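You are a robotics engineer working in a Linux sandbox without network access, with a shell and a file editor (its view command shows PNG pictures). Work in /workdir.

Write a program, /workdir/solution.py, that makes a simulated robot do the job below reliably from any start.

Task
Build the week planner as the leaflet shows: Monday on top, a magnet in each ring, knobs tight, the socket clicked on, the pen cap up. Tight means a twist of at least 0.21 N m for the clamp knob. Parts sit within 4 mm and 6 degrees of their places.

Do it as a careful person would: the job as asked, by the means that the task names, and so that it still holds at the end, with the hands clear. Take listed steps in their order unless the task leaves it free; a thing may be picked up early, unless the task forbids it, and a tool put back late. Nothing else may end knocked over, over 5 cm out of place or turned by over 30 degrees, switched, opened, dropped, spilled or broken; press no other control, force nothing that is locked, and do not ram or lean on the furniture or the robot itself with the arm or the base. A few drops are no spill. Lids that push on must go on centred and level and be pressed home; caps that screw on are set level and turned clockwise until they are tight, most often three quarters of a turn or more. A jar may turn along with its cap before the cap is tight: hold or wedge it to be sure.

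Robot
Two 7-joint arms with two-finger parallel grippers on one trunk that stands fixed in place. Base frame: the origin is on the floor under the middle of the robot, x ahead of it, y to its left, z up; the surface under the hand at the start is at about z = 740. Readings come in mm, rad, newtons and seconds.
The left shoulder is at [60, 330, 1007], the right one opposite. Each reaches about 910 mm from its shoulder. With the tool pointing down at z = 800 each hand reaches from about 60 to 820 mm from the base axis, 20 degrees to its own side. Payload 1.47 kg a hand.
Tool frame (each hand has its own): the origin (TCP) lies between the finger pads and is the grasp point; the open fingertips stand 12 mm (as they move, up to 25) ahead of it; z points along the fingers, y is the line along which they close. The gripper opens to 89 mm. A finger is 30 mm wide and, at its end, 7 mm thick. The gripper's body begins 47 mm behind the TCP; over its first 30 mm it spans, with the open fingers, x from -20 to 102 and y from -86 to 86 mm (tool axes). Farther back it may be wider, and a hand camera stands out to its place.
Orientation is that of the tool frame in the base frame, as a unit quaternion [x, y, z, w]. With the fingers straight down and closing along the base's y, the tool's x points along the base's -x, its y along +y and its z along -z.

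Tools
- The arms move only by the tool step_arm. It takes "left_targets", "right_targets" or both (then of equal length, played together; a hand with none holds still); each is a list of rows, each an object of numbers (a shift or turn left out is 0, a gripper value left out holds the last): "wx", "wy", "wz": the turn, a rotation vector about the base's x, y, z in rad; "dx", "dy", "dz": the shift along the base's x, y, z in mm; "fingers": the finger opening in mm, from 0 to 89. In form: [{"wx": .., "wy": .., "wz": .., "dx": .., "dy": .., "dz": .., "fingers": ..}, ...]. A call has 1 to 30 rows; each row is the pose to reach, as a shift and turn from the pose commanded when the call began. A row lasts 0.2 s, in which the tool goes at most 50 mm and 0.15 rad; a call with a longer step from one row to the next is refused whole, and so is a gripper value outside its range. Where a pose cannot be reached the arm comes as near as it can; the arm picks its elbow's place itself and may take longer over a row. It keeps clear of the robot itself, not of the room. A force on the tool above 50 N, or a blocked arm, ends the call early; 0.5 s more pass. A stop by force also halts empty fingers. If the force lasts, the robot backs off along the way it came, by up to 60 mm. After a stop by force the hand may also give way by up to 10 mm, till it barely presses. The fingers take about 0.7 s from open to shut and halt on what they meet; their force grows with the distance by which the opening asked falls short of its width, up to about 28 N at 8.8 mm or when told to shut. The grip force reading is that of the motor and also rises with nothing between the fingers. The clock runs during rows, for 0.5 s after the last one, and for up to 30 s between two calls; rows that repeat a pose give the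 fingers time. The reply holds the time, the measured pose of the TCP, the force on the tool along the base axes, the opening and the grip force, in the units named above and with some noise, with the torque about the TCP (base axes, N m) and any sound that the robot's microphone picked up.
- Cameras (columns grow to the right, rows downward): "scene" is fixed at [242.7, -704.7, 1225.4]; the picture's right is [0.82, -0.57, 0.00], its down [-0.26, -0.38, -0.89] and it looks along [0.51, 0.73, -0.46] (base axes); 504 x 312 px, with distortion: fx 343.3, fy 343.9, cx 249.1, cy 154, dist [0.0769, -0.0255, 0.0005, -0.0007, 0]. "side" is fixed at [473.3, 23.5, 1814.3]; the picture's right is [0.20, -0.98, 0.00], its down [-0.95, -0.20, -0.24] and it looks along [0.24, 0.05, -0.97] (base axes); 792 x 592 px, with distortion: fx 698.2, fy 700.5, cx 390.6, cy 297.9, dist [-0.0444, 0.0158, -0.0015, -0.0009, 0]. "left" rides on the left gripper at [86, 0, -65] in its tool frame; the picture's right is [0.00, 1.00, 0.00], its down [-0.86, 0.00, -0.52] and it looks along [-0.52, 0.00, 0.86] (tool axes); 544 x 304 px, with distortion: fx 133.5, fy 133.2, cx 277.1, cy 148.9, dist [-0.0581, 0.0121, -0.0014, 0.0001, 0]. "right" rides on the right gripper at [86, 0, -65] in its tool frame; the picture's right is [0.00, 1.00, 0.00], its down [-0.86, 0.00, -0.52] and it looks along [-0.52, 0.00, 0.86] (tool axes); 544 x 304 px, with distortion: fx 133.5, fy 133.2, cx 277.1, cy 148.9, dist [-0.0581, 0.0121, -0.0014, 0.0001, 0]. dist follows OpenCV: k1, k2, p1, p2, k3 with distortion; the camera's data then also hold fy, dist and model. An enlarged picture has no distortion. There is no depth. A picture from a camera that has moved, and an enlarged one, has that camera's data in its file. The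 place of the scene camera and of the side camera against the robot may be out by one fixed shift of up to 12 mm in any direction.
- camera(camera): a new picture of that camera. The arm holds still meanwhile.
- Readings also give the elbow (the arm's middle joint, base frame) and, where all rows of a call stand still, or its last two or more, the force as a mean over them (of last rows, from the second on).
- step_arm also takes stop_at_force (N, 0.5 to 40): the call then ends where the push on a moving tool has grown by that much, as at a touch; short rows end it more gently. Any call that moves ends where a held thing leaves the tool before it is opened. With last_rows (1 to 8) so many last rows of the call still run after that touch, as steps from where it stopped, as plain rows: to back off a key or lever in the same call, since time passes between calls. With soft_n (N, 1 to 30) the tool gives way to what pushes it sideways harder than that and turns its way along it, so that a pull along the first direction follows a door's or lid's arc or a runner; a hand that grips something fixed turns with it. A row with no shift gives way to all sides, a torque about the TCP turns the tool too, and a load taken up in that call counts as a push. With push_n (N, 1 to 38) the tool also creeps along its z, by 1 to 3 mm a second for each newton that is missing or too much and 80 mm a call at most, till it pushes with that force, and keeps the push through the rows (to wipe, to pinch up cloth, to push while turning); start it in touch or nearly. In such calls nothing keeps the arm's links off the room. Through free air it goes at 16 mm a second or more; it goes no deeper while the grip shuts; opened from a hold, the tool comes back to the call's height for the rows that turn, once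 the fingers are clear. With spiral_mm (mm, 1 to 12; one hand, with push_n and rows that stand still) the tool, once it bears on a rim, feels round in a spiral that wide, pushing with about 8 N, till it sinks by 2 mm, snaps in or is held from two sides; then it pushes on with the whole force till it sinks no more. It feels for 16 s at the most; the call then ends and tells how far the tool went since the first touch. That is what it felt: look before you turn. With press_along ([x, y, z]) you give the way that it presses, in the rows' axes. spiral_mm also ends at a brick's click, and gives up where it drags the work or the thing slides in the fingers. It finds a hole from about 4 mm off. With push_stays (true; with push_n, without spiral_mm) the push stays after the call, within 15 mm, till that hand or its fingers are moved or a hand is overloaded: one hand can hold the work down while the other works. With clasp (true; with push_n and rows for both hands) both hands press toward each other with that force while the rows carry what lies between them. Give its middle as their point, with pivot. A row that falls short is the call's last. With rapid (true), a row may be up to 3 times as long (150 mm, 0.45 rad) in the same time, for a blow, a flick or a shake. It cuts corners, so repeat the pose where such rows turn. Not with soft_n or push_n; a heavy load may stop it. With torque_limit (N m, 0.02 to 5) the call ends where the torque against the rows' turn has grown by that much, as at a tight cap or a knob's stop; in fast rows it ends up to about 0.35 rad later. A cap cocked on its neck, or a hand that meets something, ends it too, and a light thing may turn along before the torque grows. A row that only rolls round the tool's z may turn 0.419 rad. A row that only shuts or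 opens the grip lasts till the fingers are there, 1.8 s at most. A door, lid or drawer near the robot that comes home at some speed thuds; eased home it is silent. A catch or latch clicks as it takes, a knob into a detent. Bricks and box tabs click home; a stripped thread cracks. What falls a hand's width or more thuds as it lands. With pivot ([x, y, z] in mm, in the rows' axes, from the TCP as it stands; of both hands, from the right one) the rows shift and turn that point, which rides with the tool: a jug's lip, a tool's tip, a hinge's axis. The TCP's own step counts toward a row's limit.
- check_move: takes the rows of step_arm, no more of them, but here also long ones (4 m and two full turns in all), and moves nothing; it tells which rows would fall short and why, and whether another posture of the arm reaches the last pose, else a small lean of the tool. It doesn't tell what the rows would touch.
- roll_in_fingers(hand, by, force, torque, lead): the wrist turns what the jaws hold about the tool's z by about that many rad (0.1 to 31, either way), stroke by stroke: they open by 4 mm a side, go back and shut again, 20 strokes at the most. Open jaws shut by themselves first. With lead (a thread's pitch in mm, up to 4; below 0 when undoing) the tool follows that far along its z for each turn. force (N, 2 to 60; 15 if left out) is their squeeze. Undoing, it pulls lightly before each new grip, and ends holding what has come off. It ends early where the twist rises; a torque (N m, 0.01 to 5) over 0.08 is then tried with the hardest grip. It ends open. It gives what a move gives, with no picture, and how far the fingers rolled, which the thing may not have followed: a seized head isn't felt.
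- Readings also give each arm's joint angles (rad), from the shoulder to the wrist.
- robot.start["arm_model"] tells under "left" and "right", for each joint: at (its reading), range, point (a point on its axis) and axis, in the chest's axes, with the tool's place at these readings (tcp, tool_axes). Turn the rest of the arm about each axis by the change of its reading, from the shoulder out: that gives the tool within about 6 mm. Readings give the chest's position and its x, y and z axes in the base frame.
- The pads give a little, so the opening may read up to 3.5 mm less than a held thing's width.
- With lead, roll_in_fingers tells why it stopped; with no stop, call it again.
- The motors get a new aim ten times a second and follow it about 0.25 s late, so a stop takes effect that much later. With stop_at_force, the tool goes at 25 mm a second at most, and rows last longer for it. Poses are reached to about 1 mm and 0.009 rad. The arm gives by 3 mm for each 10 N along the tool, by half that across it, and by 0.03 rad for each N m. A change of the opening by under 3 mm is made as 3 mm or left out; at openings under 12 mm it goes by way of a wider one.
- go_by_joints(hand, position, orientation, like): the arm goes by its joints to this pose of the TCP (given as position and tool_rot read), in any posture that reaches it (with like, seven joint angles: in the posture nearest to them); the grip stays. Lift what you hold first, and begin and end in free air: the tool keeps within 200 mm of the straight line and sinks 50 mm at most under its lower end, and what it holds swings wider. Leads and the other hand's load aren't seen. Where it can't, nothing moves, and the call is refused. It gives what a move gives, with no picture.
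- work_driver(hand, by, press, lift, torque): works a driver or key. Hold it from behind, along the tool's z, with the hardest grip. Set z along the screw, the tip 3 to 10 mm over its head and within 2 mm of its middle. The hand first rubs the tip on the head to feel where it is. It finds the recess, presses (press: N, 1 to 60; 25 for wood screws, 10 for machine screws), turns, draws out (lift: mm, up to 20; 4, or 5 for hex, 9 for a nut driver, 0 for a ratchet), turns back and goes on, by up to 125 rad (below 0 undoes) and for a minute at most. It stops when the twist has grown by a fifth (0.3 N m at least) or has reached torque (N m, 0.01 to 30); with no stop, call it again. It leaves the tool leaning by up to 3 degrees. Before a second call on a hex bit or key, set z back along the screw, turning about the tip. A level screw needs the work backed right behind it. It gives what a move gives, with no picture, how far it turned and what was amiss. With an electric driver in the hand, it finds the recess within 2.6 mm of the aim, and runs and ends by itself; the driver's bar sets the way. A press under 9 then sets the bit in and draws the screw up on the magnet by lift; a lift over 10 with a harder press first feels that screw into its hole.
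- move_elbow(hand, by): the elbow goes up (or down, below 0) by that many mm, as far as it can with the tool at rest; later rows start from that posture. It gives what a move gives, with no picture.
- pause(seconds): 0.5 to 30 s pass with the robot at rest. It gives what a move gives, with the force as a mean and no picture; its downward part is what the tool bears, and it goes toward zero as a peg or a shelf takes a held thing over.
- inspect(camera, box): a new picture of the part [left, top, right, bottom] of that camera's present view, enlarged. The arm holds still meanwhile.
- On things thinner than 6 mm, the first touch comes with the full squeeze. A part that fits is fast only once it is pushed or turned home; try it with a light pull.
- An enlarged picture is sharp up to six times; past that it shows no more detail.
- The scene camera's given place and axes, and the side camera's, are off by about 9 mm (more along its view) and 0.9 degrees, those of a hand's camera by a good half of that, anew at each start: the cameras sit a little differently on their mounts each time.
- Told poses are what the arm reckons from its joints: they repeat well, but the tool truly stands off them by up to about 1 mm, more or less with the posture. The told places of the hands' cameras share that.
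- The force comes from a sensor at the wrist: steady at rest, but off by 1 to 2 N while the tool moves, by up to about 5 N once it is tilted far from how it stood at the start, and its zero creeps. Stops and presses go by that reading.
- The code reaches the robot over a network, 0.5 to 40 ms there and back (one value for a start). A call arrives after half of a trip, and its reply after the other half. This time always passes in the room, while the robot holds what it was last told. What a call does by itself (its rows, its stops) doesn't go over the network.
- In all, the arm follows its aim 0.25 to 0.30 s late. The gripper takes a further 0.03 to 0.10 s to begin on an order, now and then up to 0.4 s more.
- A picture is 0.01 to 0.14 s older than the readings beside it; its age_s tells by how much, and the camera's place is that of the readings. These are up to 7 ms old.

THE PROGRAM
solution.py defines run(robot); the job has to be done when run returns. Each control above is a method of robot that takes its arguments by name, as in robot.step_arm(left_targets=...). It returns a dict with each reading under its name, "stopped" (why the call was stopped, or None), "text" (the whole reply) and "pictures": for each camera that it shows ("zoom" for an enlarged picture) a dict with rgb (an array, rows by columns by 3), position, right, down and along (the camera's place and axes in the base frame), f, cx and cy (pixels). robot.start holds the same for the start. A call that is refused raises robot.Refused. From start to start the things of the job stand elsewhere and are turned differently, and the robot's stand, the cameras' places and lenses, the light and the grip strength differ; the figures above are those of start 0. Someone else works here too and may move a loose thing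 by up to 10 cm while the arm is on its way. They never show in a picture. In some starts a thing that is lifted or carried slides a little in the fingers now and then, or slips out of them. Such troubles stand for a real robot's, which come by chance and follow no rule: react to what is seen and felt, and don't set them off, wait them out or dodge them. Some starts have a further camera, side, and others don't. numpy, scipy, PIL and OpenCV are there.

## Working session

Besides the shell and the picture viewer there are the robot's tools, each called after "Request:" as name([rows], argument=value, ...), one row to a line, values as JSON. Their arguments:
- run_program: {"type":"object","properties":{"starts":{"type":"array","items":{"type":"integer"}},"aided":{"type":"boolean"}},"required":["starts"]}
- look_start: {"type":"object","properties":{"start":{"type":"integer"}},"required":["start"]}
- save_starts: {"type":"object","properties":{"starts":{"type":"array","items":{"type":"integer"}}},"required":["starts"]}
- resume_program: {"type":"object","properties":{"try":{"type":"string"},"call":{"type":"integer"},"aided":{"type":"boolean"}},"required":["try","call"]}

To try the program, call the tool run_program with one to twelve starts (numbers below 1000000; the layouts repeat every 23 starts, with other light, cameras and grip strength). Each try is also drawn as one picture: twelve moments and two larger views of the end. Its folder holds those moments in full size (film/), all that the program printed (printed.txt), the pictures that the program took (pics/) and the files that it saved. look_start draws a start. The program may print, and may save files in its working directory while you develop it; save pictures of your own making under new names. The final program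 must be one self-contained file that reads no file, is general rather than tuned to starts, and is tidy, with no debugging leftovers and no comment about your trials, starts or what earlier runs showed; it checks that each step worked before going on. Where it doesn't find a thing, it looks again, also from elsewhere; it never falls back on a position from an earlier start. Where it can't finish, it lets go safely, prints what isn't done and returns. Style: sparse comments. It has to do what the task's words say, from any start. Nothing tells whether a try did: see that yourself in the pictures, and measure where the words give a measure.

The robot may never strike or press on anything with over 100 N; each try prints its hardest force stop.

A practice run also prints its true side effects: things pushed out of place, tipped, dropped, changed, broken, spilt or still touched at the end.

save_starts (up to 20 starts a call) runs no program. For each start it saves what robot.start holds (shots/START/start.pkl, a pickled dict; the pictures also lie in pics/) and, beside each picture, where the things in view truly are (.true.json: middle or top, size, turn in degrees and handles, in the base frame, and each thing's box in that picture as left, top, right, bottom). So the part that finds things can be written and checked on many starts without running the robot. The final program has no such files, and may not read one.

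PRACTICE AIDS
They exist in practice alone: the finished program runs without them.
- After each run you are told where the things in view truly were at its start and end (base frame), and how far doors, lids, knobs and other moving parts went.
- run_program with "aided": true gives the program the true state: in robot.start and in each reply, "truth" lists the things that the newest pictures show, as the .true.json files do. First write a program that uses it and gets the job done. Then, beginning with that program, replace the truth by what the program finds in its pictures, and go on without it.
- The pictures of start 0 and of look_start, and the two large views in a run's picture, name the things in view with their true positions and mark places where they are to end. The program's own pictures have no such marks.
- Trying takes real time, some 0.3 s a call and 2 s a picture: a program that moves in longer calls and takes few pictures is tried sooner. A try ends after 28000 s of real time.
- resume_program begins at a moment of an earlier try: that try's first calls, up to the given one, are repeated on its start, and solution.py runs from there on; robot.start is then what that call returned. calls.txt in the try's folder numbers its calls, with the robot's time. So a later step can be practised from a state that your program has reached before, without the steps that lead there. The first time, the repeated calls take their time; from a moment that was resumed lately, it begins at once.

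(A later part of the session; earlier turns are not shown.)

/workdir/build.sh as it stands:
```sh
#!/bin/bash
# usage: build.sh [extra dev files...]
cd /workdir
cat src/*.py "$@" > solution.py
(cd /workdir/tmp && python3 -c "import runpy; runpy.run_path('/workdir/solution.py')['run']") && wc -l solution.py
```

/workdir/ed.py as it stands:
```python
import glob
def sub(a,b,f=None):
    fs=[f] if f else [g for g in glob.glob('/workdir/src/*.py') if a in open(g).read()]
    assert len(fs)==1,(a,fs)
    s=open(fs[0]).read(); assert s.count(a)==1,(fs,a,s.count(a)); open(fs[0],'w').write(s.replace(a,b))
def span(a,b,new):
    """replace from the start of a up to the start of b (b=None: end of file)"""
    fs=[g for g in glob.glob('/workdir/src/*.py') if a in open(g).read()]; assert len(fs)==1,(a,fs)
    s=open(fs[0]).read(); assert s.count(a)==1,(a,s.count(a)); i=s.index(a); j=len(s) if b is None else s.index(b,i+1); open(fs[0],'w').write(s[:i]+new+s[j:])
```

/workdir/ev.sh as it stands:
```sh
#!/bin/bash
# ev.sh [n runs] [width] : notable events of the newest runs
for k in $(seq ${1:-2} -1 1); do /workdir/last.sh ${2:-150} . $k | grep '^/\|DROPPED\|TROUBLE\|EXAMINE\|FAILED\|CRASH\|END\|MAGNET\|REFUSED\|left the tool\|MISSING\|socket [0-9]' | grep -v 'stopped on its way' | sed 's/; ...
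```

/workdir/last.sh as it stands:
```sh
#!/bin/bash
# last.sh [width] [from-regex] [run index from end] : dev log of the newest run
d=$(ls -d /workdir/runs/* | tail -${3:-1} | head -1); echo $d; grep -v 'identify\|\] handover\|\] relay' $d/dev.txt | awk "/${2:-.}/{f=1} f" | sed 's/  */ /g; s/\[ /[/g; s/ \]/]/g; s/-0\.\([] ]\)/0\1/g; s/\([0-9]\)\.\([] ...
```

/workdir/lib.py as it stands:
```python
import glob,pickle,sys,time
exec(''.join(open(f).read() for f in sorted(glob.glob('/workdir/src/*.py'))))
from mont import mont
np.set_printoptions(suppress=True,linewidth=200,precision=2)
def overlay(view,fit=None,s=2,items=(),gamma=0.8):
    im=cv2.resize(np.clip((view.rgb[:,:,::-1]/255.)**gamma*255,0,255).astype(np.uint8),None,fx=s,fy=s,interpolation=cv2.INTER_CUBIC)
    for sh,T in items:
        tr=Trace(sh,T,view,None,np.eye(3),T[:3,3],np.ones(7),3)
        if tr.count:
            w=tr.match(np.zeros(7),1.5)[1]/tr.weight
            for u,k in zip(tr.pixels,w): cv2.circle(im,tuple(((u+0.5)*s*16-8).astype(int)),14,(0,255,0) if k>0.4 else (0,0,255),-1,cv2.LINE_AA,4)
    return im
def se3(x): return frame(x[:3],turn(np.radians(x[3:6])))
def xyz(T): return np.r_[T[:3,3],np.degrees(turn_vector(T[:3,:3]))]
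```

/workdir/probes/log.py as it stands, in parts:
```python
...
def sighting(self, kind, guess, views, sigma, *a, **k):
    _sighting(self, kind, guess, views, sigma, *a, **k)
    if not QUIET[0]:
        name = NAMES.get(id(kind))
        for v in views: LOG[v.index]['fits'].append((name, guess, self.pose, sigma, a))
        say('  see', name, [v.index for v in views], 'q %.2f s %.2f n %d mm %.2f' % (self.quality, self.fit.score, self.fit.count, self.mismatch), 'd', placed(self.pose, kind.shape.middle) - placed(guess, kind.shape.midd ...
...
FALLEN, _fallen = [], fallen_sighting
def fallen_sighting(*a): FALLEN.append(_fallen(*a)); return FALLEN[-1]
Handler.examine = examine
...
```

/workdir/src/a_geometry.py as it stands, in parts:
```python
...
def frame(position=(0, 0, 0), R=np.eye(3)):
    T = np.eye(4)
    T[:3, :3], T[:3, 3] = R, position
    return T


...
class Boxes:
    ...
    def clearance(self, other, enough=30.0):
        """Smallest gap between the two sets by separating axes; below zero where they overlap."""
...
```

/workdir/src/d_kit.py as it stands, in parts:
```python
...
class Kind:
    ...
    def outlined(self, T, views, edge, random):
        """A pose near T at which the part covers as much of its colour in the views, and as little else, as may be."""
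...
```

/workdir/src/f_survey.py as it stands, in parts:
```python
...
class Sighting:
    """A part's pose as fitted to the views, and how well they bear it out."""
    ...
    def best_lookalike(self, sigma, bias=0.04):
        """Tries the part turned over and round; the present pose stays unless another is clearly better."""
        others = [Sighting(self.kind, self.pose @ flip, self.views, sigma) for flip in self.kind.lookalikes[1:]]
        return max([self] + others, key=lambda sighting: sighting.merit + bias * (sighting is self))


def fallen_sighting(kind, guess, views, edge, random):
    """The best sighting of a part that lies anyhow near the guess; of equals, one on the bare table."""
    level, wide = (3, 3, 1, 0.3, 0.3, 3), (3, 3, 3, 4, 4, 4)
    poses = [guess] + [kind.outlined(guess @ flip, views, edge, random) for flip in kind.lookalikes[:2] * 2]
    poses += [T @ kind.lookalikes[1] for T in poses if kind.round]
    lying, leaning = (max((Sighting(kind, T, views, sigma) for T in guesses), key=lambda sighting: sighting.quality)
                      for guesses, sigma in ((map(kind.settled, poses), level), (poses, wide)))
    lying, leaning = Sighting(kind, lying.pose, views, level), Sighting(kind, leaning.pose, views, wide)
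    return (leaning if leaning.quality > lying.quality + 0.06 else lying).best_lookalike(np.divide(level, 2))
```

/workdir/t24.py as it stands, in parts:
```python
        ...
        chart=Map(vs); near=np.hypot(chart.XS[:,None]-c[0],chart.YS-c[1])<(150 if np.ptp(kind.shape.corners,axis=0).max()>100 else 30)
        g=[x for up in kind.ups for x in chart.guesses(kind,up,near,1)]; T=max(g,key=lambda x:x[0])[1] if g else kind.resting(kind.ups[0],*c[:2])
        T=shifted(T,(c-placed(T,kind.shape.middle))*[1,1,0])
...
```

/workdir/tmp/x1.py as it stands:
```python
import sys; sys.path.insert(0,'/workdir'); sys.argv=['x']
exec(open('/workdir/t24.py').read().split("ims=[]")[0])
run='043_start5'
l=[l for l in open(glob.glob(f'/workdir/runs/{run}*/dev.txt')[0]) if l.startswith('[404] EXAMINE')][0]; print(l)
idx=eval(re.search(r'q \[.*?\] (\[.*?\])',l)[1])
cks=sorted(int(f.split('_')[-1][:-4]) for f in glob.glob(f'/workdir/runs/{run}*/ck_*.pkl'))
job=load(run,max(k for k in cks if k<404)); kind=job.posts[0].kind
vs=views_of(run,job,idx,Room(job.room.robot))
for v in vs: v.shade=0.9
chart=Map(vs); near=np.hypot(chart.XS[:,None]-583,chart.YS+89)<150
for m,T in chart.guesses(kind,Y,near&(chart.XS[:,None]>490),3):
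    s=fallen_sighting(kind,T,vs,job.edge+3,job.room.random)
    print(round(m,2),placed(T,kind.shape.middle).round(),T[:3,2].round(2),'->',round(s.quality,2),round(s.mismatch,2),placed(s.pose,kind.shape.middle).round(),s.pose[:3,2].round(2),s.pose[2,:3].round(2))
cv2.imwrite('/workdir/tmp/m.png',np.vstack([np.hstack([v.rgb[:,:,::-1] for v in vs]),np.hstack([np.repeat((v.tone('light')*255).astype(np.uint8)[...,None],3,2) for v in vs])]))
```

View /workdir/tmp/m.png

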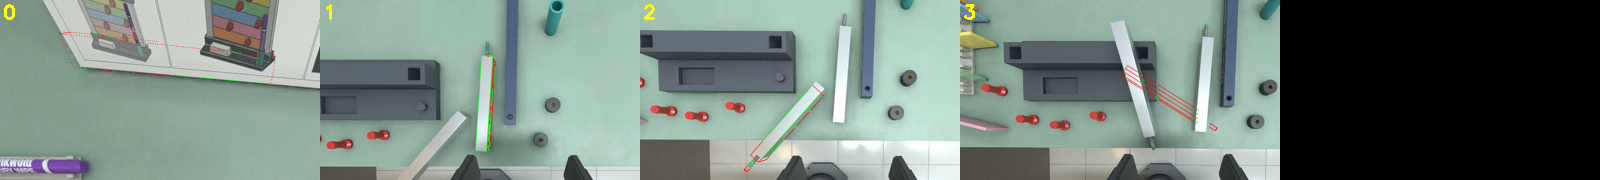

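```bash
cd /workdir && python3 - <<'E'
from ed import sub,span
span("def fallen_sighting(",None,'''def fallen_sighting(kind, guess, views, edge, random):
    """The best sighting of a part that lies anyhow near the guess; of equals, one on the bare table."""
    def best(guesses, sigma):
        for _ in range(2):
            found = max((Sighting(kind, T, views, sigma) for T in guesses), key=lambda sighting: sighting.quality)
            guesses = [found.pose @ frame(shift * kind.long) for shift in (range(-80, 81, 8) if kind.slender else [0])]
        return found

    level, wide = (3, 3, 1, 0.3, 0.3, 3), (3, 3, 3, 4, 4, 4)
    poses = [guess] + [kind.outlined(guess @ flip, views, edge, random) for flip in kind.lookalikes[:2] * 2]
    poses += [T @ kind.lookalikes[1] for T in poses if kind.round]
    lying, leaning = best(map(kind.settled, poses), level), best(poses, wide)
    return (leaning if leaning.quality > lying.quality + 0.06 else lying).best_lookalike(np.divide(level, 2))
''')
sub("chart.guesses(kind,up,near,1)","chart.guesses(kind,up,near&(chart.XS[:,None]>job.edge),1)",'/workdir/t24.py')
E
python3 tmp/x1.py; python3 t24.py 043_start3 043_start5 | ./sq
```

```text
[404] EXAMINE post True [583. -89. 773.] up [-0.96  0.05 -0.29] moved [ 8. 85.] q [0.6, 0.87] [96, 97] true[-0.4 -0.5  0.1] y0 t107 9s

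0.64 [ 586. -210.  751.] [ 1.   -0.09  0.  ] -> 0.58 0.13 [ 629. -215.  750.] [ 1.   -0.07  0.01] [ 0.11 -0.99  0.01]
0.46 [618. -92. 751.] [1.   0.09 0.  ] -> 0.5 0.08 [582. -87. 777.] [-0.94 -0.18 -0.29] [ 0.26 -0.92 -0.29]
0.36 [622. -72. 751.] [0.97 0.26 0.  ] -> 0.66 0.3 [654. -75. 795.] [0.94 0.18 0.29] [-0.96 -0.05  0.29]
0 68 magnet q 0.50 (0.51) mm 0.30 [626 -98 751] up [1 -0.3 -0.2] [1 0 -1] 100 1s
1 153 magnet q 0.61 (0.62) mm 0.30 [555 128 752] up [0 0 1] [1 1 0] 0 1s
2 209 base q 0.59 (0.59) mm 0.30 [639 66 761] up [0 0 1] [-1 0 -1] 0 2s
3 244 base q 0.60 (0.6) mm 0.30 [616 70 761] up [0 0 1] [-1 0 -1] 0 2s
4 304 post q 0.52 (0.49) mm 0.05 [523 -45 752] up [0.2 1 0] [-1 -1 -1] 90 4s
5 463 Friday q 0.64 (0.58) mm 0.30 [724 228 759] up [0 0 1] [0 0 0] 1 3s
6 632 Wednes q 0.73 (0.74) mm 0.00 [569 473 744] up [0 1 0] [-1 1 -1] 90 3s
7 938 base q 0.21 (0.55) mm 0.30 [599 104 761] up [0 0 1] [-3 4 -1] 0 1s
8 948 knob q 0.52 (0.52) mm 0.30 [770 -108 748] up [0 0 1] 2s
9 1152 knob q 0.53 (0.54) mm 0.30 [562 -141 747] up [0 0 1] 1s
10 1351 knob q 0.52 (0.55) mm 0.30 [563 -140 747] up [0 0 1] 1s
11 154 post q 0.46 (0.38) mm 0.00 [924 48 769] up [-0.7 -0.7 -0.1] [-308 -268 -18] 90 4s
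12 160 pen q 0.52 (0.45) mm 0.00 [825 317 750] up [1 0 0] [0 3 1] 90 3s
13 215 post q 0.52 (0.56) mm 0.00 [629 -213 750] up [0 -1 0] [0 -1 1] 90 4s
14 221 post q 0.60 (0.46) mm 0.35 [510 -96 751] up [-1 0 0] [-1 -1 0] 90 3s
15 404 post q 0.67 (0.87) mm 0.30 [653 -75 794] up [-1 0 0.3] [-70 -14 -21] 107 4s
16 414 Friday q 0.69 (0.54) mm 0.30 [787 378 755] up [0 -0.3 0.9] [-5 2 0] 0 3s
17 420 Wednes q 0.55 (0.66) mm 0.30 [752 354 757] up [0 0 1] [0 1 2] 0 3s
18 427 Tuesda q 0.46 (0.39) mm 0.30 [626 363 762] up [0 0 1] [-1 0 -3] 0 3s
19 589 Friday q 0.51 (0.43) mm 0.30 [788 311 762] up [0 0 1] [1 2 -7] 0 3s
20 639 Friday q 0.48 (0.33) mm 0.30 [788 316 763] up [0 0 1] [1 -3 -9] 0 3s
21 750 Thursd q 0.56 (0.63) mm 0.30 [571 301 750] up [0 0.3 1] [-5 7 6] 0 3s
22 827 Thursd q 0.68 (0.69) mm 0.30 [621 -179 755] up [0 0 1] [0 -1 0] 0 3s
23 873 Thursd q 0.64 (0.65) mm 0.30 [621 -179 755] up [0 0 1] [0 -1 0] 0 3s
24 1096 Monday q 0.69 (0.55) mm 0.00 [736 190 751] up [0.1 1 0.1] [0 2 -1] 90 3s
25 1336 magnet q 0.63 (0.62) mm 0.30 [532 8 752] up [0 0 1] [0 -1 1] 0 1s
26 1348 knob q 0.35 (0.36) mm 0.30 [550 59 747] up [0 0 1] 2s
27 1401 knob q 0.38 (0.37) mm 0.30 [548 58 747] up [0 0 1] 2s
28 1515 magnet q 0.60 (0.54) mm 0.30 [536 7 751] up [0 0 1] [0 -1 0] 0 1s
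29 1628 magnet q 0.36 (0.16) mm 0.30 [525 41 751] up [1 0.3 -0.2] [0 2 -1] 100 1s
30 1683 magnet q 0.36 (0.12) mm 0.30 [525 41 751] up [-1 -0.3 -0.2] [0 2 -2] 100 1s
31 3122 magnet q 0.45 (0.19) mm 0.30 [524 42 749] up [0.9 0.5 -0.2] [1 2 1] 100 1s
32 3586 eraser q 0.49 (0.35) mm 0.00 [535 -543 756] up [0 1 0] [1 1 0] 90 1s
33 3694 socket q 0.56 (0.6) mm 0.30 [551 99 753] up [-0.7 0.7 0] 1s
34 3735 socket q 0.52 (0.43) mm 0.30 [551 99 752] up [0.5 0.9 0] 1s
```

```bash
cd /workdir && python3 - <<'E'
from ed import sub,span
sub("for T in guesses), key=lambda sighting: sighting.quality)","for T in guesses), key=lambda s: s.quality - 0.3 * s.mirrors)")
sub("""                    return False
        return True

    def examine""","""                    return False
        return self.room.fixtures['leaflet'].clearance(boxes) > -8

    def examine""")
E
python3 tmp/x1.py; ./build.sh probes/log.py probes/drop.py probes/p19.py; python3 cfg.py "whole()"
```

```text
[404] EXAMINE post True [583. -89. 773.] up [-0.96  0.05 -0.29] moved [ 8. 85.] q [0.6, 0.87] [96, 97] true[-0.4 -0.5  0.1] y0 t107 9s

0.64 [ 586. -210.  751.] [ 1.   -0.09  0.  ] -> 0.58 0.13 [ 629. -215.  750.] [ 1.   -0.07  0.01] [ 0.11 -0.99  0.01]
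0.46 [618. -92. 751.] [1.   0.09 0.  ] -> 0.57 0.18 [583. -89. 773.] [-0.94 -0.18 -0.29] [-0.96  0.07 -0.29]
0.36 [622. -72. 751.] [0.97 0.26 0.  ] -> 0.57 0.19 [583. -89. 773.] [-0.94 -0.18 -0.29] [-0.96  0.06 -0.29]
2421 solution.py
```

Request:
run_program(starts=[0,7], aided=true)

```text
start 0: the program ran to its end; ended at 2285 s after 1797 calls; force stops 0; side effects: none; picture: runs/044_start0/film.png
truly, at the start (base frame, mm): planner base middle [698.0, 77.0, 760.0], turned -81.0 degrees; grooved post middle [729.0, -130.0, 751.0], turned -76.0 degrees; grooved post middle [659.0, -221.0, 751.0], turned -94.0 degrees; head rail middle [656.0, -276.0, 750.0], turned -3.0 degrees; day strip middle [716.0, 355.0, 759.0], turned -90.0 degrees; pin magnet middle [548.0, 205.0, 751.0], turned -91.0 degrees; day strip middle [537.0, 368.0, 755.0], turned -92.0 degrees; pin magnet middle [584.0, 122.0, 751.0], turned -78.0 degrees; day strip middle [758.0, 366.0, 759.0], turned -84.0 degrees; pin magnet middle [530.0, 45.0, 751.0], turned -82.0 degrees; day strip middle [609.0, 347.0, 759.0], turned -74.0 degrees; pin magnet middle [587.0, 61.0, 751.0], turned -53.0 degrees; day strip middle [665.0, 370.0, 759.0], turned -90.0 degrees; pin magnet middle [557.0, -29.0, 751.0], turned -122.0 degrees; planner pen middle [825.0, 320.0, 751.0], turned -180.0 degrees; mini eraser middle [911.0, -341.0, 753.0], turned -33.0 degrees
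truly, at the end (base frame, mm): planner base middle [624.0, 36.0, 760.0], turned -90.0 degrees; grooved post middle [644.0, -79.0, 856.0], turned 90.0 degrees; grooved post middle [644.0, 151.0, 856.0], turned -91.0 degrees; head rail middle [644.0, 35.0, 944.0], turned 90.0 degrees; day strip middle [644.0, 35.0, 795.0], turned -90.0 degrees; pin magnet middle [629.0, 36.0, 886.0], turned -90.0 degrees; day strip middle [644.0, 35.0, 825.0], turned -90.0 degrees; pin magnet middle [629.0, 73.0, 828.0], turned -90.0 degrees; day strip middle [644.0, 35.0, 855.0], turned -90.0 degrees; pin magnet middle [629.0, 0.0, 915.0], turned 90.0 degrees; day strip middle [644.0, 35.0, 885.0], turned -90.0 degrees; pin magnet middle [629.0, -35.0, 817.0], turned 87.0 degrees; day strip middle [643.0, 35.0, 915.0], turned -90.0 degrees; pin magnet middle [629.0, -35.0, 856.0], turned 91.0 degrees; planner pen middle [825.0, 320.0, 751.0], turned -180.0 degrees; mini eraser middle [911.0, -341.0, 753.0], turned -33.0 degrees
Stopped, as no magnet is to be seen. Not done: the Friday magnet, the eraser, the socket, the pen.

start 7: the program ran to its end; ended at 2004 s after 1430 calls; force stops 0; side effects: none; picture: runs/044_start7/film.png
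truly, at the start (base frame, mm): planner base middle [699.0, 53.0, 760.0], turned -115.0 degrees; grooved post middle [714.0, -154.0, 751.0], turned -82.0 degrees; grooved post middle [696.0, -228.0, 751.0], turned -89.0 degrees; head rail middle [666.0, -284.0, 750.0], turned 4.0 degrees; day strip middle [729.0, 360.0, 759.0], turned -90.0 degrees; pin magnet middle [559.0, 146.0, 751.0], turned -70.0 degrees; day strip middle [553.0, 373.0, 755.0], turned -90.0 degrees; pin magnet middle [531.0, 94.0, 751.0], turned -107.0 degrees; day strip middle [787.0, 340.0, 743.0], turned -91.0 degrees; pin magnet middle [531.0, 46.0, 751.0], turned -88.0 degrees; day strip middle [573.0, 353.0, 743.0], turned -90.0 degrees; pin magnet middle [555.0, -9.0, 751.0], turned -87.0 degrees; day strip middle [671.0, 333.0, 759.0], turned -105.0 degrees; pin magnet middle [535.0, -97.0, 751.0], turned -76.0 degrees; planner pen middle [825.0, 320.0, 751.0], turned -180.0 degrees; mini eraser middle [879.0, -278.0, 753.0], turned -8.0 degrees
truly, at the end (base frame, mm): planner base middle [623.0, 21.0, 760.0], turned -90.0 degrees; grooved post middle [642.0, 136.0, 856.0], turned -90.0 degrees; grooved post middle [643.0, -94.0, 856.0], turned 90.0 degrees; head rail middle [642.0, 21.0, 944.0], turned 90.0 degrees; day strip middle [643.0, 21.0, 795.0], turned -90.0 degrees; pin magnet middle [628.0, 56.0, 828.0], turned -90.0 degrees; day strip middle [643.0, 20.0, 825.0], turned -90.0 degrees; pin magnet middle [628.0, 22.0, 886.0], turned -90.0 degrees; day strip middle [643.0, 22.0, 855.0], turned -90.0 degrees; pin magnet middle [628.0, -14.0, 916.0], turned 90.0 degrees; day strip middle [643.0, 22.0, 885.0], turned -90.0 degrees; pin magnet middle [596.0, -6.0, 766.0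], turned 69.0 degrees; day strip middle [642.0, 22.0, 915.0], turned -90.0 degrees; pin magnet middle [629.0, -50.0, 857.0], turned 90.0 degrees; planner pen middle [825.0, 320.0, 751.0], turned -180.0 degrees; mini eraser middle [879.0, -278.0, 753.0], turned -8.0 degrees
Stopped, as the magnet is out of reach. Not done: the Friday magnet, the eraser, the socket, the pen.
```

```bash
cd /workdir; ./ev.sh 2 170 | head -90 | ./sq
```

```text
/workdir/runs/044_start0
[97] TROUBLE the base is not where it was
[120] EXAMINE base True [757 43 761] up [0 0 1] moved [1 0] q [0.64] [36, 37, 38] true[0.1 -0.3 -0.6] y-82 t0 mm 0.30 10s
[783] MAGNET [-11 0 0] tilt 90 yaw 90
[839] MAGNET [-11 0 1] tilt 90 yaw 90
[900] TROUBLE the magnet has fallen off
[927] EXAMINE magnet False [622 6 751] up [0 0 1] moved [11 0] q [0.01] [142, 143, 144] true[7.9 -41 65.8] y88 t91 mm 0.30 9s
[941] EXAMINE magnet False [620 11 750] up [0.99 0 -0.16] moved [4 18] q [0.01] [145, 146, 147] true[10.1 -45.9 67.3] y88 t91 mm 0.30 11s
[955] EXAMINE magnet False [632 -4 752] up [0 0 1] moved [15 137] q [0.02] [148, 149, 150] true[-1.7 -31.4 65.4] y88 t91 mm 0.30 10s
[968] EXAMINE magnet False [523 -320 746] up [-0.51 -0.06 -0.86] moved [11 122] q [0.49] [151, 152, 153] true[-0.3 1.4 6.5] y-92 t0 mm 0.30 14s
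[968] found 136 141 44.5 magn MISSING
[1004] EXAMINE magnet False [637 -35 771] up [0.06 0.51 -0.86] moved [19 39] q [0.22] [164, 165, 166] true[-6.9 0.1 46.2] y88 t91 mm 0.30 10s
[1018] EXAMINE magnet False [631 -38 792] up [-0.62 0.72 -0.32] moved [44 125] q [0.09] [167, 168, 169] true[-1 2.6 25.3] y88 t91 mm 0.30 11s
[1018] found 136 163 22.7 magn MISSING
[1091] MAGNET [-12 1 1] tilt 90 yaw 91
[1173] MAGNET [-12 1.5 2.9] tilt 90 yaw 90
[1173] TROUBLE no magnet is to be seen
[1191] found 185 190 0.9 magn MISSING
[1224] EXAMINE magnet False [634 -51 751] up [0 0 -1] moved [19 82] q [0.02] [201, 202, 203] true[-5.2 16.3 65.7] y87 t91 mm 0.30 9s
[1239] EXAMINE magnet False [634 -53 750] up [-0.95 0.26 -0.16] moved [17 161] q [0.01] [204, 205, 206] true[-4.9 17.5 67.3] y87 t91 mm 0.30 12s
[1249] EXAMINE magnet False [637 -4 750] up [0 -0.99 -0.16] moved [28 163] q [0.02] [207, 208, 209] true[-8.1 -31.1 67.3] y87 t91 mm 0.30 9s
[1249] found 185 200 31.7 magn MISSING
[1249] TROUBLE no magnet is to be seen
[1266] found 210 215 0.8 magn MISSING
[1300] EXAMINE magnet False [635 -37 799] up [-0.12 -0.99 0.08] moved [62 169] q [0.24] [226, 227, 228] true[-6.2 1.5 18.1] y87 t91 mm 0.30 8s
[1317] EXAMINE magnet False [634 -71 751] up [0 0 -1] moved [14 97] q [0.02] [229, 230, 231] true[-5.4 36 65.6] y87 t91 mm 0.30 12s
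[1328] EXAMINE magnet False [635 -83 750] up [-0.99 0 -0.16] moved [17 113] q [0.01] [232, 233, 234] true[-6.5 47.9 67.3] y87 t91 mm 0.30 8s
[1328] found 210 225 30.1 magn MISSING
[1328] TROUBLE no magnet is to be seen
[1343] found 235 240 0.9 magn MISSING
[1377] EXAMINE magnet False [633 -27 750] up [-0.95 0.26 -0.16] moved [20 162] q [0.03] [251, 252, 253] true[-3.6 -8.5 67.2] y87 t91 mm 0.30 8s
[1386] EXAMINE magnet False [629 -41 750] up [0.95 0.26 -0.16] moved [21 117] q [0.01] [254, 255, 256] true[-0.5 5.6 67.3] y87 t91 mm 0.30 7s
[1399] EXAMINE magnet False [642 -77 750] up [0.99 0 -0.16] moved [0 0] q [0.0] [257, 258, 259] true[-12.7 42 67.3] y87 t91 mm 0.30 10s
[1399] found 235 250 27.0 magn MISSING
[1399] TROUBLE no magnet is to be seen
[1424] EXAMINE magnet False [620 10 750] up [0.99 0 -0.16] moved [4 18] q [0.01] [266, 267, 268] true[9.3 -45.2 67.3] y87 t91 mm 0.30 8s
[1436] EXAMINE magnet False [613 24 750] up [-0.86 -0.49 -0.16] moved [12 129] q [0.01] [269, 270, 271] true[15.9 -58.6 67.3] y87 t91 mm 0.30 10s
[1436] found 260 265 19.1 magn MISSING
[1463] found 260 281 2.0 magn MISSING
[1463] TROUBLE no magnet is to be seen
[1479] found 282 287 0.8 magn MISSING
[1515] EXAMINE magnet False [629 -66 750] up [0.86 0.49 -0.16] moved [11 128] q [0.02] [298, 299, 300] true[-0.1 31.4 67.3] y87 t91 mm 0.30 10s
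[1529] EXAMINE magnet False [632 -45 750] up [-0.86 -0.49 -0.16] moved [33 147] q [0.01] [301, 302, 303] true[-2.9 10 67.3] y87 t91 mm 0.30 13s
[1529] found 282 297 25.0 magn MISSING
[1529] TROUBLE no magnet is to be seen
[1544] found 304 309 0.9 magn MISSING
[1578] EXAMINE magnet False [630 6 750] up [-0.95 0.26 -0.16] moved [37 177] q [0.01] [320, 321, 322] true[-0.7 -41.1 67.3] y87 t91 mm 0.30 8s
[1587] EXAMINE magnet False [633 6 750] up [0.49 0.86 -0.16] moved [22 137] q [0.03] [323, 324, 325] true[-3.7 -41.1 67.2] y87 t91 mm 0.30 8s
[1598] EXAMINE magnet False [636 -67 750] up [0.7 0.7 -0.16] moved [20 68] q [0.01] [326, 327, 328] true[-6.7 31.8 67.4] y87 t91 mm 0.30 11s
[1598] found 304 319 30.5 magn MISSING
[1598] TROUBLE no magnet is to be seen
[1615] found 329 334 0.9 magn MISSING
[1649] EXAMINE magnet False [620 -62 750] up [-0.26 -0.95 -0.16] moved [25 110] q [0.01] [345, 346, 347] true[9.4 27.2 67.3] y87 t91 mm 0.30 9s
[1660] EXAMINE magnet False [631 -48 751] up [0 0 1] moved [34 180] q [0.02] [348, 349, 350] true[-2.4 12.8 65.6] y87 t91 mm 0.30 9s
[1675] EXAMINE magnet False [625 -56 750] up [0.99 0 -0.16] moved [32 130] q [0.01] [351, 352, 353] true[4.5 20.7 67.3] y87 t91 mm 0.30 12s
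[1687] EXAMINE magnet False [632 -30 771] up [-0.08 0.83 -0.55] moved [42 99] q [0.12] [354, 355, 356] true[-2.5 -4.7 46.4] y87 t91 mm 0.30 10s
[1697] EXAMINE magnet False [615 -34 750] up [0.86 -0.49 -0.16] moved [43 61] q [0.01] [357, 358, 359] true[13.7 -0.5 67.3] y87 t91 mm 0.30 8s
[1697] found 329 344 50.7 magn MISSING
[1697] TROUBLE no magnet is to be seen
[1728] EXAMINE magnet False [614 35 750] up [0.26 0.95 -0.16] moved [20 89] q [0.01] [366, 367, 368] true[15.4 38.3 78.3] y-90 t90 mm 0.30 10s
[1741] EXAMINE magnet False [623 -19 750] up [0.7 -0.7 -0.16] moved [31 132] q [0.01] [369, 370, 371] true[5.6 -15.8 67.4] y87 t91 mm 0.30 10s
[1754] EXAMINE magnet False [620 5 750] up [0 0.99 -0.16] moved [16 101] q [0.01] [372, 373, 374] true[9.4 -40 67.4] y87 t91 mm 0.30 11s
[1754] found 360 365 31.9 magn MISSING
[1790] EXAMINE magnet False [643 -24 750] up [0.99 0 -0.16] moved [0 0] q [0.0] [385, 386, 387] true[-13.5 -10.7 67.3] y87 t91 mm 0.30 9s
[1790] found 360 384 11.5 magn MISSING
[1790] TROUBLE no magnet is to be seen
[1797] END t 2285 real 1895
/workdir/runs/044_start7
[101] TROUBLE the post is not where it was
[130] EXAMINE post True [767 -172 750] up [0 -1 0] moved [187 180] q [0.44] [36, 37, 38] true[-0.5 0.5 1.1] y-82 t90 mm 0.15 20s
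[853] MAGNET [-12.1 -1.5 1.9] tilt 90 yaw 90
[907] MAGNET [-12 -1.5 1] tilt 89 yaw 90
[963] MAGNET [-11.1 -1.5 1.8] tilt 90 yaw 91
[1019] MAGNET [-10.9 -1.5 3] tilt 90 yaw 90
[1082] TROUBLE the magnet has fallen off
[1114] EXAMINE magnet True [597 -7 765] up [0.99 0 -0.17] moved [27 177] q [0.46] [159, 160, 161] true[-0.6 0.6 0.7] y69 t100 mm 0.30 10s
[1114] TROUBLE the magnet is out of reach
[1141] EXAMINE magnet False [592 -3 750] up [0 0 1] moved [2 0] q [0.22] [168, 169, 170] true[4.4 -2.5 15.8] y69 t100 mm 0.30 9s
[1154] EXAMINE magnet False [599 -12 750] up [0.99 0 -0.16] moved [5 0] q [0.18] [171, 172, 173] true[-3.1 5.6 16] y69 t100 mm 0.30 10s
[1154] found 162 167 20.0 magn MISSING
[1190] EXAMINE magnet True [597 -7 765] up [0.96 -0.22 -0.19] moved [16 13] q [0.46] [184, 185, 186] true[-0.7 0.5 1.5] y69 t100 mm 0.30 9s
[1190] TROUBLE the magnet is out of reach
[1218] EXAMINE magnet False [587 -4 749] up [0.99 0 -0.16] moved [17 178] q [0.17] [193, 194, 195] true[9 -1.7 16.7] y69 t100 mm 0.30 11s
[1230] EXAMINE magnet True [584 -9 747] up [0.65 -0.34 -0.68] moved [10 161] q [0.39] [196, 197, 198] true[11.6 3.4 19] y69 t100 mm 0.30 12s
[1230] TROUBLE the magnet is out of reach
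[1258] EXAMINE magnet True [605 -8 753] up [0 0 1] moved [7 149] q [0.31] [205, 206, 207] true[-9.2 2.2 12.9] y69 t100 mm 0.30 10s
[1258] TROUBLE the magnet is out of reach
[1293] EXAMINE magnet True [596 -7 765] up [0.98 0.01 -0.18] moved [17 3] q [0.49] [214, 215, 216] true[-0.5 0.6 0.9] y69 t100 mm 0.30 15s
[1293] TROUBLE the magnet is out of reach
[1321] EXAMINE magnet False [591 -3 750] up [0 0 1] moved [2 0] q [0.22] [223, 224, 225] true[4.8 -2.6 15.8] y69 t100 mm 0.30 9s
```

```bash
cd /workdir && for r in 044_start0 044_start7; do echo $r; awk '/STEP 13/,0' runs/$r/dev.txt | grep -v 'EXAMINE\|found\|  site\|  held' | head -62 | cut -c1-190 | ./sq; done
```

```text
044_start0
[740] STEP 13 the Monday magnet t 1190 real 1030
[740] TAKE magnet left c4.9 h[-3 0 33] o36 [527 47 774] z[0.25 -0.07 -0.97] x[0.9 -0.3 0.3] -> [608 1 918] z[0.97 0 -0.26] x[-0.3 0 -1]
[746] see magnet [118] q 0.58 s 0.58 n 140 mm 0.30 d [-0.77 -1.66 -0.19] [0.02 0.07 0.1]
[750] see magnet [119] q 0.29 s 0.29 n 96 mm 0.30 d [0.23 -0.09 -0.38] [0.02 0.1 0]
[752] see magnet [120] q 0.39 s 0.39 n 96 mm 0.30 d [-0.17 0.04 -0.24] [0.02 0.11 0]
[752] see magnet [120] q 0.41 s 0.41 n 96 mm 0.30 d [-0.46 0.11 -0.75] [0 0.04 0]
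[756] see magnet [121] q 0.31 s 0.31 n 96 mm 0.30 d [0.21 0 0.15] [0 -0.09 0]
[756] see magnet [121] q 0.32 s 0.32 n 96 mm 0.30 d [0.88 0.01 0.54] [0 -0.16 0]
[780] press_on T8.1 T3.3 T2.3 [-0.7 -0.1 0.4] [-0.4 0.4 0.2]
[782] see magnet [123] q 0.43 s 0.43 n 136 mm 0.30 d [-0.1 -0.51 -0.15] [0 -0.08 -0.2]
[783] MAGNET [-11 0 0] tilt 90 yaw 90
[783] STEP 14 the Tuesday magnet t 1233 real 1076
[783] TAKE magnet left c4.8 h[0 0 33] o36 [548 206 774] z[0 0 -1] x[-1 0 0] -> [608 37 885] z[1 0 0] x[0 0 -1]
[788] see magnet [124] q 0.60 s 0.60 n 158 mm 0.30 d [0.37 -1.66 -0.19] [0.03 -0.08 0.28]
[792] see magnet [125] q 0.32 s 0.32 n 102 mm 0.30 d [0.28 0.01 -0.14] [-0.02 -0.01 0]
[794] see magnet [126] q 0.35 s 0.35 n 102 mm 0.30 d [0.01 0.01 0.01] [-0.01 0.03 0]
[794] see magnet [126] q 0.35 s 0.35 n 102 mm 0.30 d [0.12 0.01 -0.12] [-0.01 0.13 0]
[798] see magnet [127] q 0.31 s 0.31 n 102 mm 0.30 d [-0.14 0.02 0.08] [0 0.01 0]
[798] see magnet [127] q 0.31 s 0.31 n 102 mm 0.30 d [-0.21 0.02 0.02] [0 0 0]
[836] press_on T9.6 f3.0 T3.3 f2.3 T2.6 [1.8 -0.4 3.8] [-2.3 -0.4 0.6]
[838] see magnet [129] q 0.38 s 0.38 n 150 mm 0.30 d [-0.18 -0.23 1.02] [0 -0.03 0.05]
[839] MAGNET [-11 0 1] tilt 90 yaw 90
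[839] STEP 15 the Wednesday magnet t 1284 real 1121
[839] TAKE magnet left c4.8 h[3 0 33] o36 [540 -157 773] z[0.18 -0.18 -0.97] x[0.7 -0.7 0.3] -> [608 -35 858] z[0.97 0 -0.26] x[-0.3 0 -1]
[843] see magnet [130] q 0.59 s 0.59 n 139 mm 0.30 d [0.05 0.12 0.21] [0 0.02 -0.04]
[847] see magnet [131] q 0.48 s 0.48 n 96 mm 0.30 d [0.32 -0.35 0.07] [0.12 0.12 0]
[849] see magnet [132] q 0.43 s 0.43 n 96 mm 0.30 d [0.01 0.01 -0.04] [0.07 0.04 0]
[849] see magnet [132] q 0.44 s 0.44 n 96 mm 0.30 d [0.03 -0.03 0.04] [0.18 0.16 0]
[855] see magnet [133] q 0.26 s 0.26 n 96 mm 0.30 d [-0.13 0.01 0.16] [0 0.04 -0.01]
[855] see magnet [133] q 0.36 s 0.36 n 97 mm 0.30 d [-1.73 -0.01 -0.41] [0.01 2.36 -0.01]
[894] press_on T10.1 f3.7 T3.9 f3.2 T3.2 [2.5 -0.4 4.4] [-1.5 -0.1 0.6]
[896] see magnet [135] q 0.01 s 0.05 n 133 mm 0.30 d [-0.07 -0.25 -2.32] [0 0 -0.01]
[900] TROUBLE the magnet has fallen off
[1018] TAKE magnet right c5.1 h[0 0 33] o36 [523 -320 773] z[0 0 -1] x[-0.5 -0.9 0] -> [608 -35 855] z[1 0 0] x[0 0 1]
[1022] see magnet [170] q 0.60 s 0.60 n 159 mm 0.30 d [0.86 0.67 -0.03] [0.04 -0.04 -0.33]
[1026] see magnet [171] q 0.39 s 0.39 n 102 mm 0.30 d [0.28 0.49 0.49] [0.01 -0.02 0]
[1028] see magnet [172] q 0.40 s 0.40 n 102 mm 0.30 d [-0.02 -0.04 0.05] [-0.02 -0.01 0]
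[1028] see magnet [172] q 0.41 s 0.41 n 102 mm 0.30 d [-0.06 -0.12 0.14] [0.01 -0.03 0]
[1036] see magnet [173] q 0.35 s 0.35 n 102 mm 0.30 d [-0.08 0 0.05] [0 -0.03 0.02]
[1036] see magnet [173] q 0.36 s 0.36 n 102 mm 0.30 d [-0.17 0 0.14] [0 -0.03 0.02]
[1074] press_on T8.4 f3.0 T2.8 f3.3 T3.3 [0.8 0.1 4] [-1.7 0.8 0.1]
[1076] see magnet [175] q 0.49 s 0.49 n 151 mm 0.30 d [-0.11 0.36 2.51] [0 0.06 0.2]
[1088] press_on T0.3 T1.6 T1.4 [2.9 0.1 1.1] [-0.9 -0.3 3]
[1090] see magnet [176] q 0.49 s 0.49 n 151 mm 0.30 d [-0.21 0.07 0.17] [0 -0.08 0.17]
[1091] MAGNET [-12 1 1] tilt 90 yaw 91
[1091] STEP 16 the Thursday magnet t 1540 real 1337
[1091] TAKE magnet right c5.2 h[0 0 33] o36 [703 -340 773] z[0 0 -1] x[1 0.3 0] -> [608 72 825] z[1 0 0] x[0 0 1]
[1097] see magnet [177] q 0.62 s 0.62 n 159 mm 0.30 d [-0.4 -0.13 0.09] [0.04 0.03 -0.25]
[1101] see magnet [178] q 0.32 s 0.32 n 102 mm 0.30 d [-0.25 -0.1 0.28] [0.01 -0.08 0]
[1103] see magnet [179] q 0.35 s 0.35 n 102 mm 0.30 d [0.03 0.02 0.01] [0.03 -0.01 0]
[1103] see magnet [179] q 0.36 s 0.36 n 102 mm 0.30 d [0.03 0.02 0.01] [0.06 -0.09 0]
[1109] see magnet [180] q 0.35 s 0.35 n 102 mm 0.30 d [-0.13 0 0.1] [0 -0.07 0]
[1109] see magnet [180] q 0.35 s 0.35 n 102 mm 0.30 d [-0.37 0.01 0.35] [0 -0.07 0]
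[1146] press_on T8.7 f3.7 T4.1 f2.8 T2.8 [0.5 -0.1 3.8] [-2.6 -0.8 -0.3]
[1148] see magnet [182] q 0.48 s 0.48 n 151 mm 0.30 d [-0.09 0.42 2.84] [0 -0.14 0.13]
[1158] press_on T0.2 T0.7 T0.5 [1.3 0.1 2] [-0.2 -0.9 3.3]
[1160] see magnet [183] q 0.48 s 0.48 n 151 mm 0.30 d [0.14 0.82 2.73] [0 -0.05 0.08]
[1170] press_on T0.0 T1.1 T0.6 [0.1 0.3 2.2] [-0.2 -0.2 3.4]
[1172] see magnet [184] q 0.49 s 0.49 n 151 mm 0.30 d [0.19 1.18 1.85] [0 0.04 0.04]
[1173] MAGNET [-12 1.5 2.9] tilt 90 yaw 90
[1173] STEP 17 the Friday magnet t 1620 real 1428
[1173] TROUBLE no magnet is to be seen
044_start7
[798] STEP 13 the Monday magnet t 1303 real 1106
[798] TAKE magnet left c4.8 h[3 0 33] o36 [527 47 773] z[0.25 -0.07 -0.97] x[0.9 -0.3 0.3] -> [607 -14 919] z[0.97 0 -0.26] x[-0.3 0 -1]
[801] see magnet [123] q 0.60 s 0.60 n 138 mm 0.30 d [0.29 -0.49 0.29] [0.02 0.05 -0.16]
[805] see magnet [124] q 0.29 s 0.29 n 96 mm 0.30 d [0.15 -0.03 0.05] [0.05 0.11 -0.01]
[807] see magnet [125] q 0.39 s 0.39 n 96 mm 0.30 d [-0.05 0.03 -0.1] [0.04 0.14 0]
[807] see magnet [125] q 0.40 s 0.40 n 96 mm 0.30 d [0 0.02 0.01] [0.1 0.33 0]
[811] see magnet [126] q 0.32 s 0.32 n 96 mm 0.30 d [0.08 0.02 0.05] [0 -0.14 -0.01]
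[811] see magnet [126] q 0.33 s 0.33 n 96 mm 0.30 d [-0.01 0.02 0.01] [0 -0.47 0]
[850] press_on T9.4 f3.1 T3.6 f3.0 T3.4 [2 -0.3 4.1] [-2 -0.4 -0.1]
[852] see magnet [128] q 0.44 s 0.44 n 135 mm 0.30 d [-0.11 -0.78 1.44] [0 0.08 -0.02]
[853] MAGNET [-12.1 -1.5 1.9] tilt 90 yaw 90
[853] STEP 14 the Tuesday magnet t 1356 real 1147
[853] TAKE magnet left c4.6 h[0 0 33] o36 [530 94 774] z[0 0 -1] x[-1 0 0] -> [607 22 885] z[1 0 0] x[0 0 -1]
[857] see magnet [129] q 0.60 s 0.60 n 158 mm 0.30 d [2.12 -0.13 -0.22] [0.01 -0.11 0.27]
[861] see magnet [130] q 0.41 s 0.41 n 102 mm 0.30 d [-0.28 0 -0.43] [0.01 -0.2 0]
[863] see magnet [131] q 0.38 s 0.38 n 102 mm 0.30 d [0.14 0.01 -0.15] [0 -0.14 0]
[863] see magnet [131] q 0.39 s 0.39 n 102 mm 0.30 d [0.22 0 -0.22] [0 -0.36 0]
[867] see magnet [132] q 0.30 s 0.30 n 102 mm 0.30 d [0.17 0.03 0.13] [0 -0.15 0]
[867] see magnet [132] q 0.31 s 0.31 n 102 mm 0.30 d [0.5 0.02 0.45] [0 -0.3 0]
[904] press_on T8.4 f3.7 T4.2 f3.6 T3.9 [1.1 -0.2 3.8] [-2.3 0.2 0.3]
[906] see magnet [134] q 0.37 s 0.37 n 149 mm 0.30 d [0.02 -1.07 1.02] [0 0.05 -0.14]
[907] MAGNET [-12 -1.5 1] tilt 89 yaw 90
[907] STEP 15 the Wednesday magnet t 1405 real 1186
[907] TAKE magnet left c4.7 h[-3 0 33] o24 [531 -95 773] z[0.22 -0.13 -0.97] x[0.8 -0.5 0.3] -> [607 -50 859] z[0.97 0 -0.26] x[-0.3 0 -1]
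[911] see magnet [135] q 0.58 s 0.58 n 139 mm 0.30 d [-0.41 -0.29 0.17] [-0.02 0.07 -0.17]
[915] see magnet [136] q 0.42 s 0.42 n 96 mm 0.30 d [-0.23 0.13 -0.03] [0.12 0.21 0]
[917] see magnet [137] q 0.40 s 0.40 n 96 mm 0.30 d [0.01 0.03 -0.01] [0.05 0.04 0]
[917] see magnet [137] q 0.41 s 0.41 n 96 mm 0.30 d [0.04 0 0.09] [0.09 0.11 0]
[921] see magnet [138] q 0.36 s 0.36 n 96 mm 0.30 d [-0.05 0.02 -0.01] [0 -0.02 -0.02]
[921] see magnet [138] q 0.37 s 0.37 n 96 mm 0.30 d [-0.21 0.02 -0.09] [0 -0.11 -0.02]
[960] press_on T8.9 f3.3 T3.7 f3.1 T3.2 [1.7 -0.1 4] [-2.3 0 0.1]
[962] see magnet [140] q 0.54 s 0.54 n 147 mm 0.30 d [-0.26 -0.36 1.59] [0 0.09 -0.05]
[963] MAGNET [-11.1 -1.5 1.8] tilt 90 yaw 91
[963] STEP 16 the Thursday magnet t 1458 real 1236
[963] TAKE magnet left c4.8 h[0 0 33] o36 [520 220 773] z[0 0 -1] x[1 0 0] -> [607 57 825] z[1 0 0] x[0 0 1]
[969] see magnet [141] q 0.59 s 0.59 n 158 mm 0.30 d [-0.29 -0.12 -0.05] [-0.01 0.09 0.34]
[973] see magnet [142] q 0.36 s 0.36 n 102 mm 0.30 d [-0.03 0 0.06] [0.01 0.05 0]
[975] see magnet [143] q 0.38 s 0.38 n 102 mm 0.30 d [-0.04 0.01 -0.01] [0 0.05 0]
[975] see magnet [143] q 0.39 s 0.39 n 102 mm 0.30 d [0.03 0 0.08] [0 0.21 0]
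[979] see magnet [144] q 0.39 s 0.39 n 102 mm 0.30 d [-0.2 0.01 -0.07] [0 -0.01 0.01]
[979] see magnet [144] q 0.40 s 0.40 n 102 mm 0.30 d [-0.4 0 0.11] [0 0.04 0.01]
[1016] press_on T8.7 f3.0 T3.3 f3.3 T3.3 [0.5 -0.5 3.9] [-2.6 -0.4 0.5]
[1018] see magnet [146] q 0.55 s 0.55 n 151 mm 0.30 d [0.43 -0.7 1.7] [0 0.17 -0.11]
[1019] MAGNET [-10.9 -1.5 3] tilt 90 yaw 90
[1019] STEP 17 the Friday magnet t 1511 real 1285
[1019] TAKE magnet right c5.8 h[9 0 35] o36 [553 -175 775] z[0.43 -0.25 -0.87] x[-0.8 0.4 -0.5] -> [605 -14 804] z[0.87 0 -0.5] x[0.5 0 0.9]
[1027] see magnet [147] q 0.58 s 0.58 n 170 mm 0.30 d [1.56 -0.68 0.03] [0.03 -0.04 0.08]
[1031] see magnet [148] q 0.16 s 0.16 n 118 mm 0.30 d [0.17 -0.01 0.54] [0.07 0.05 -0.01]
[1033] see magnet [149] q 0.22 s 0.22 n 119 mm 0.30 d [0.01 -0.05 0.01] [0 0.02 -0.01]
[1033] see magnet [149] q 0.23 s 0.23 n 121 mm 0.30 d [0.34 -0.25 -0.26] [0.53 0.95 -0.01]
[1039] see magnet [150] q 0.30 s 0.30 n 117 mm 0.30 d [-0.15 -0.05 0.13] [-0.01 -0.03 -0.04]
[1039] see magnet [150] q 0.30 s 0.30 n 118 mm 0.30 d [-0.23 -0.07 0.53] [-0.01 -0.37 -0.05]
[1076] press_on T8.2 f3.2 T3.2 f3.1 T3.2 [0 0.2 3.9] [-2.5 -0.7 0.1]
[1078] see magnet [152] q 0.01 s 0.05 n 144 mm 0.30 d [0.63 0.69 6.75] [0 -0.03 0]
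[1082] TROUBLE the magnet has fallen off
[1114] TROUBLE the magnet is out of reach
[1190] TROUBLE the magnet is out of reach
[1230] TROUBLE the magnet is out of reach
[1258] TROUBLE the magnet is out of reach
[1293] TROUBLE the magnet is out of reach
[1369] TROUBLE the magnet is out of reach
[1397] TROUBLE the magnet is out of reach
```

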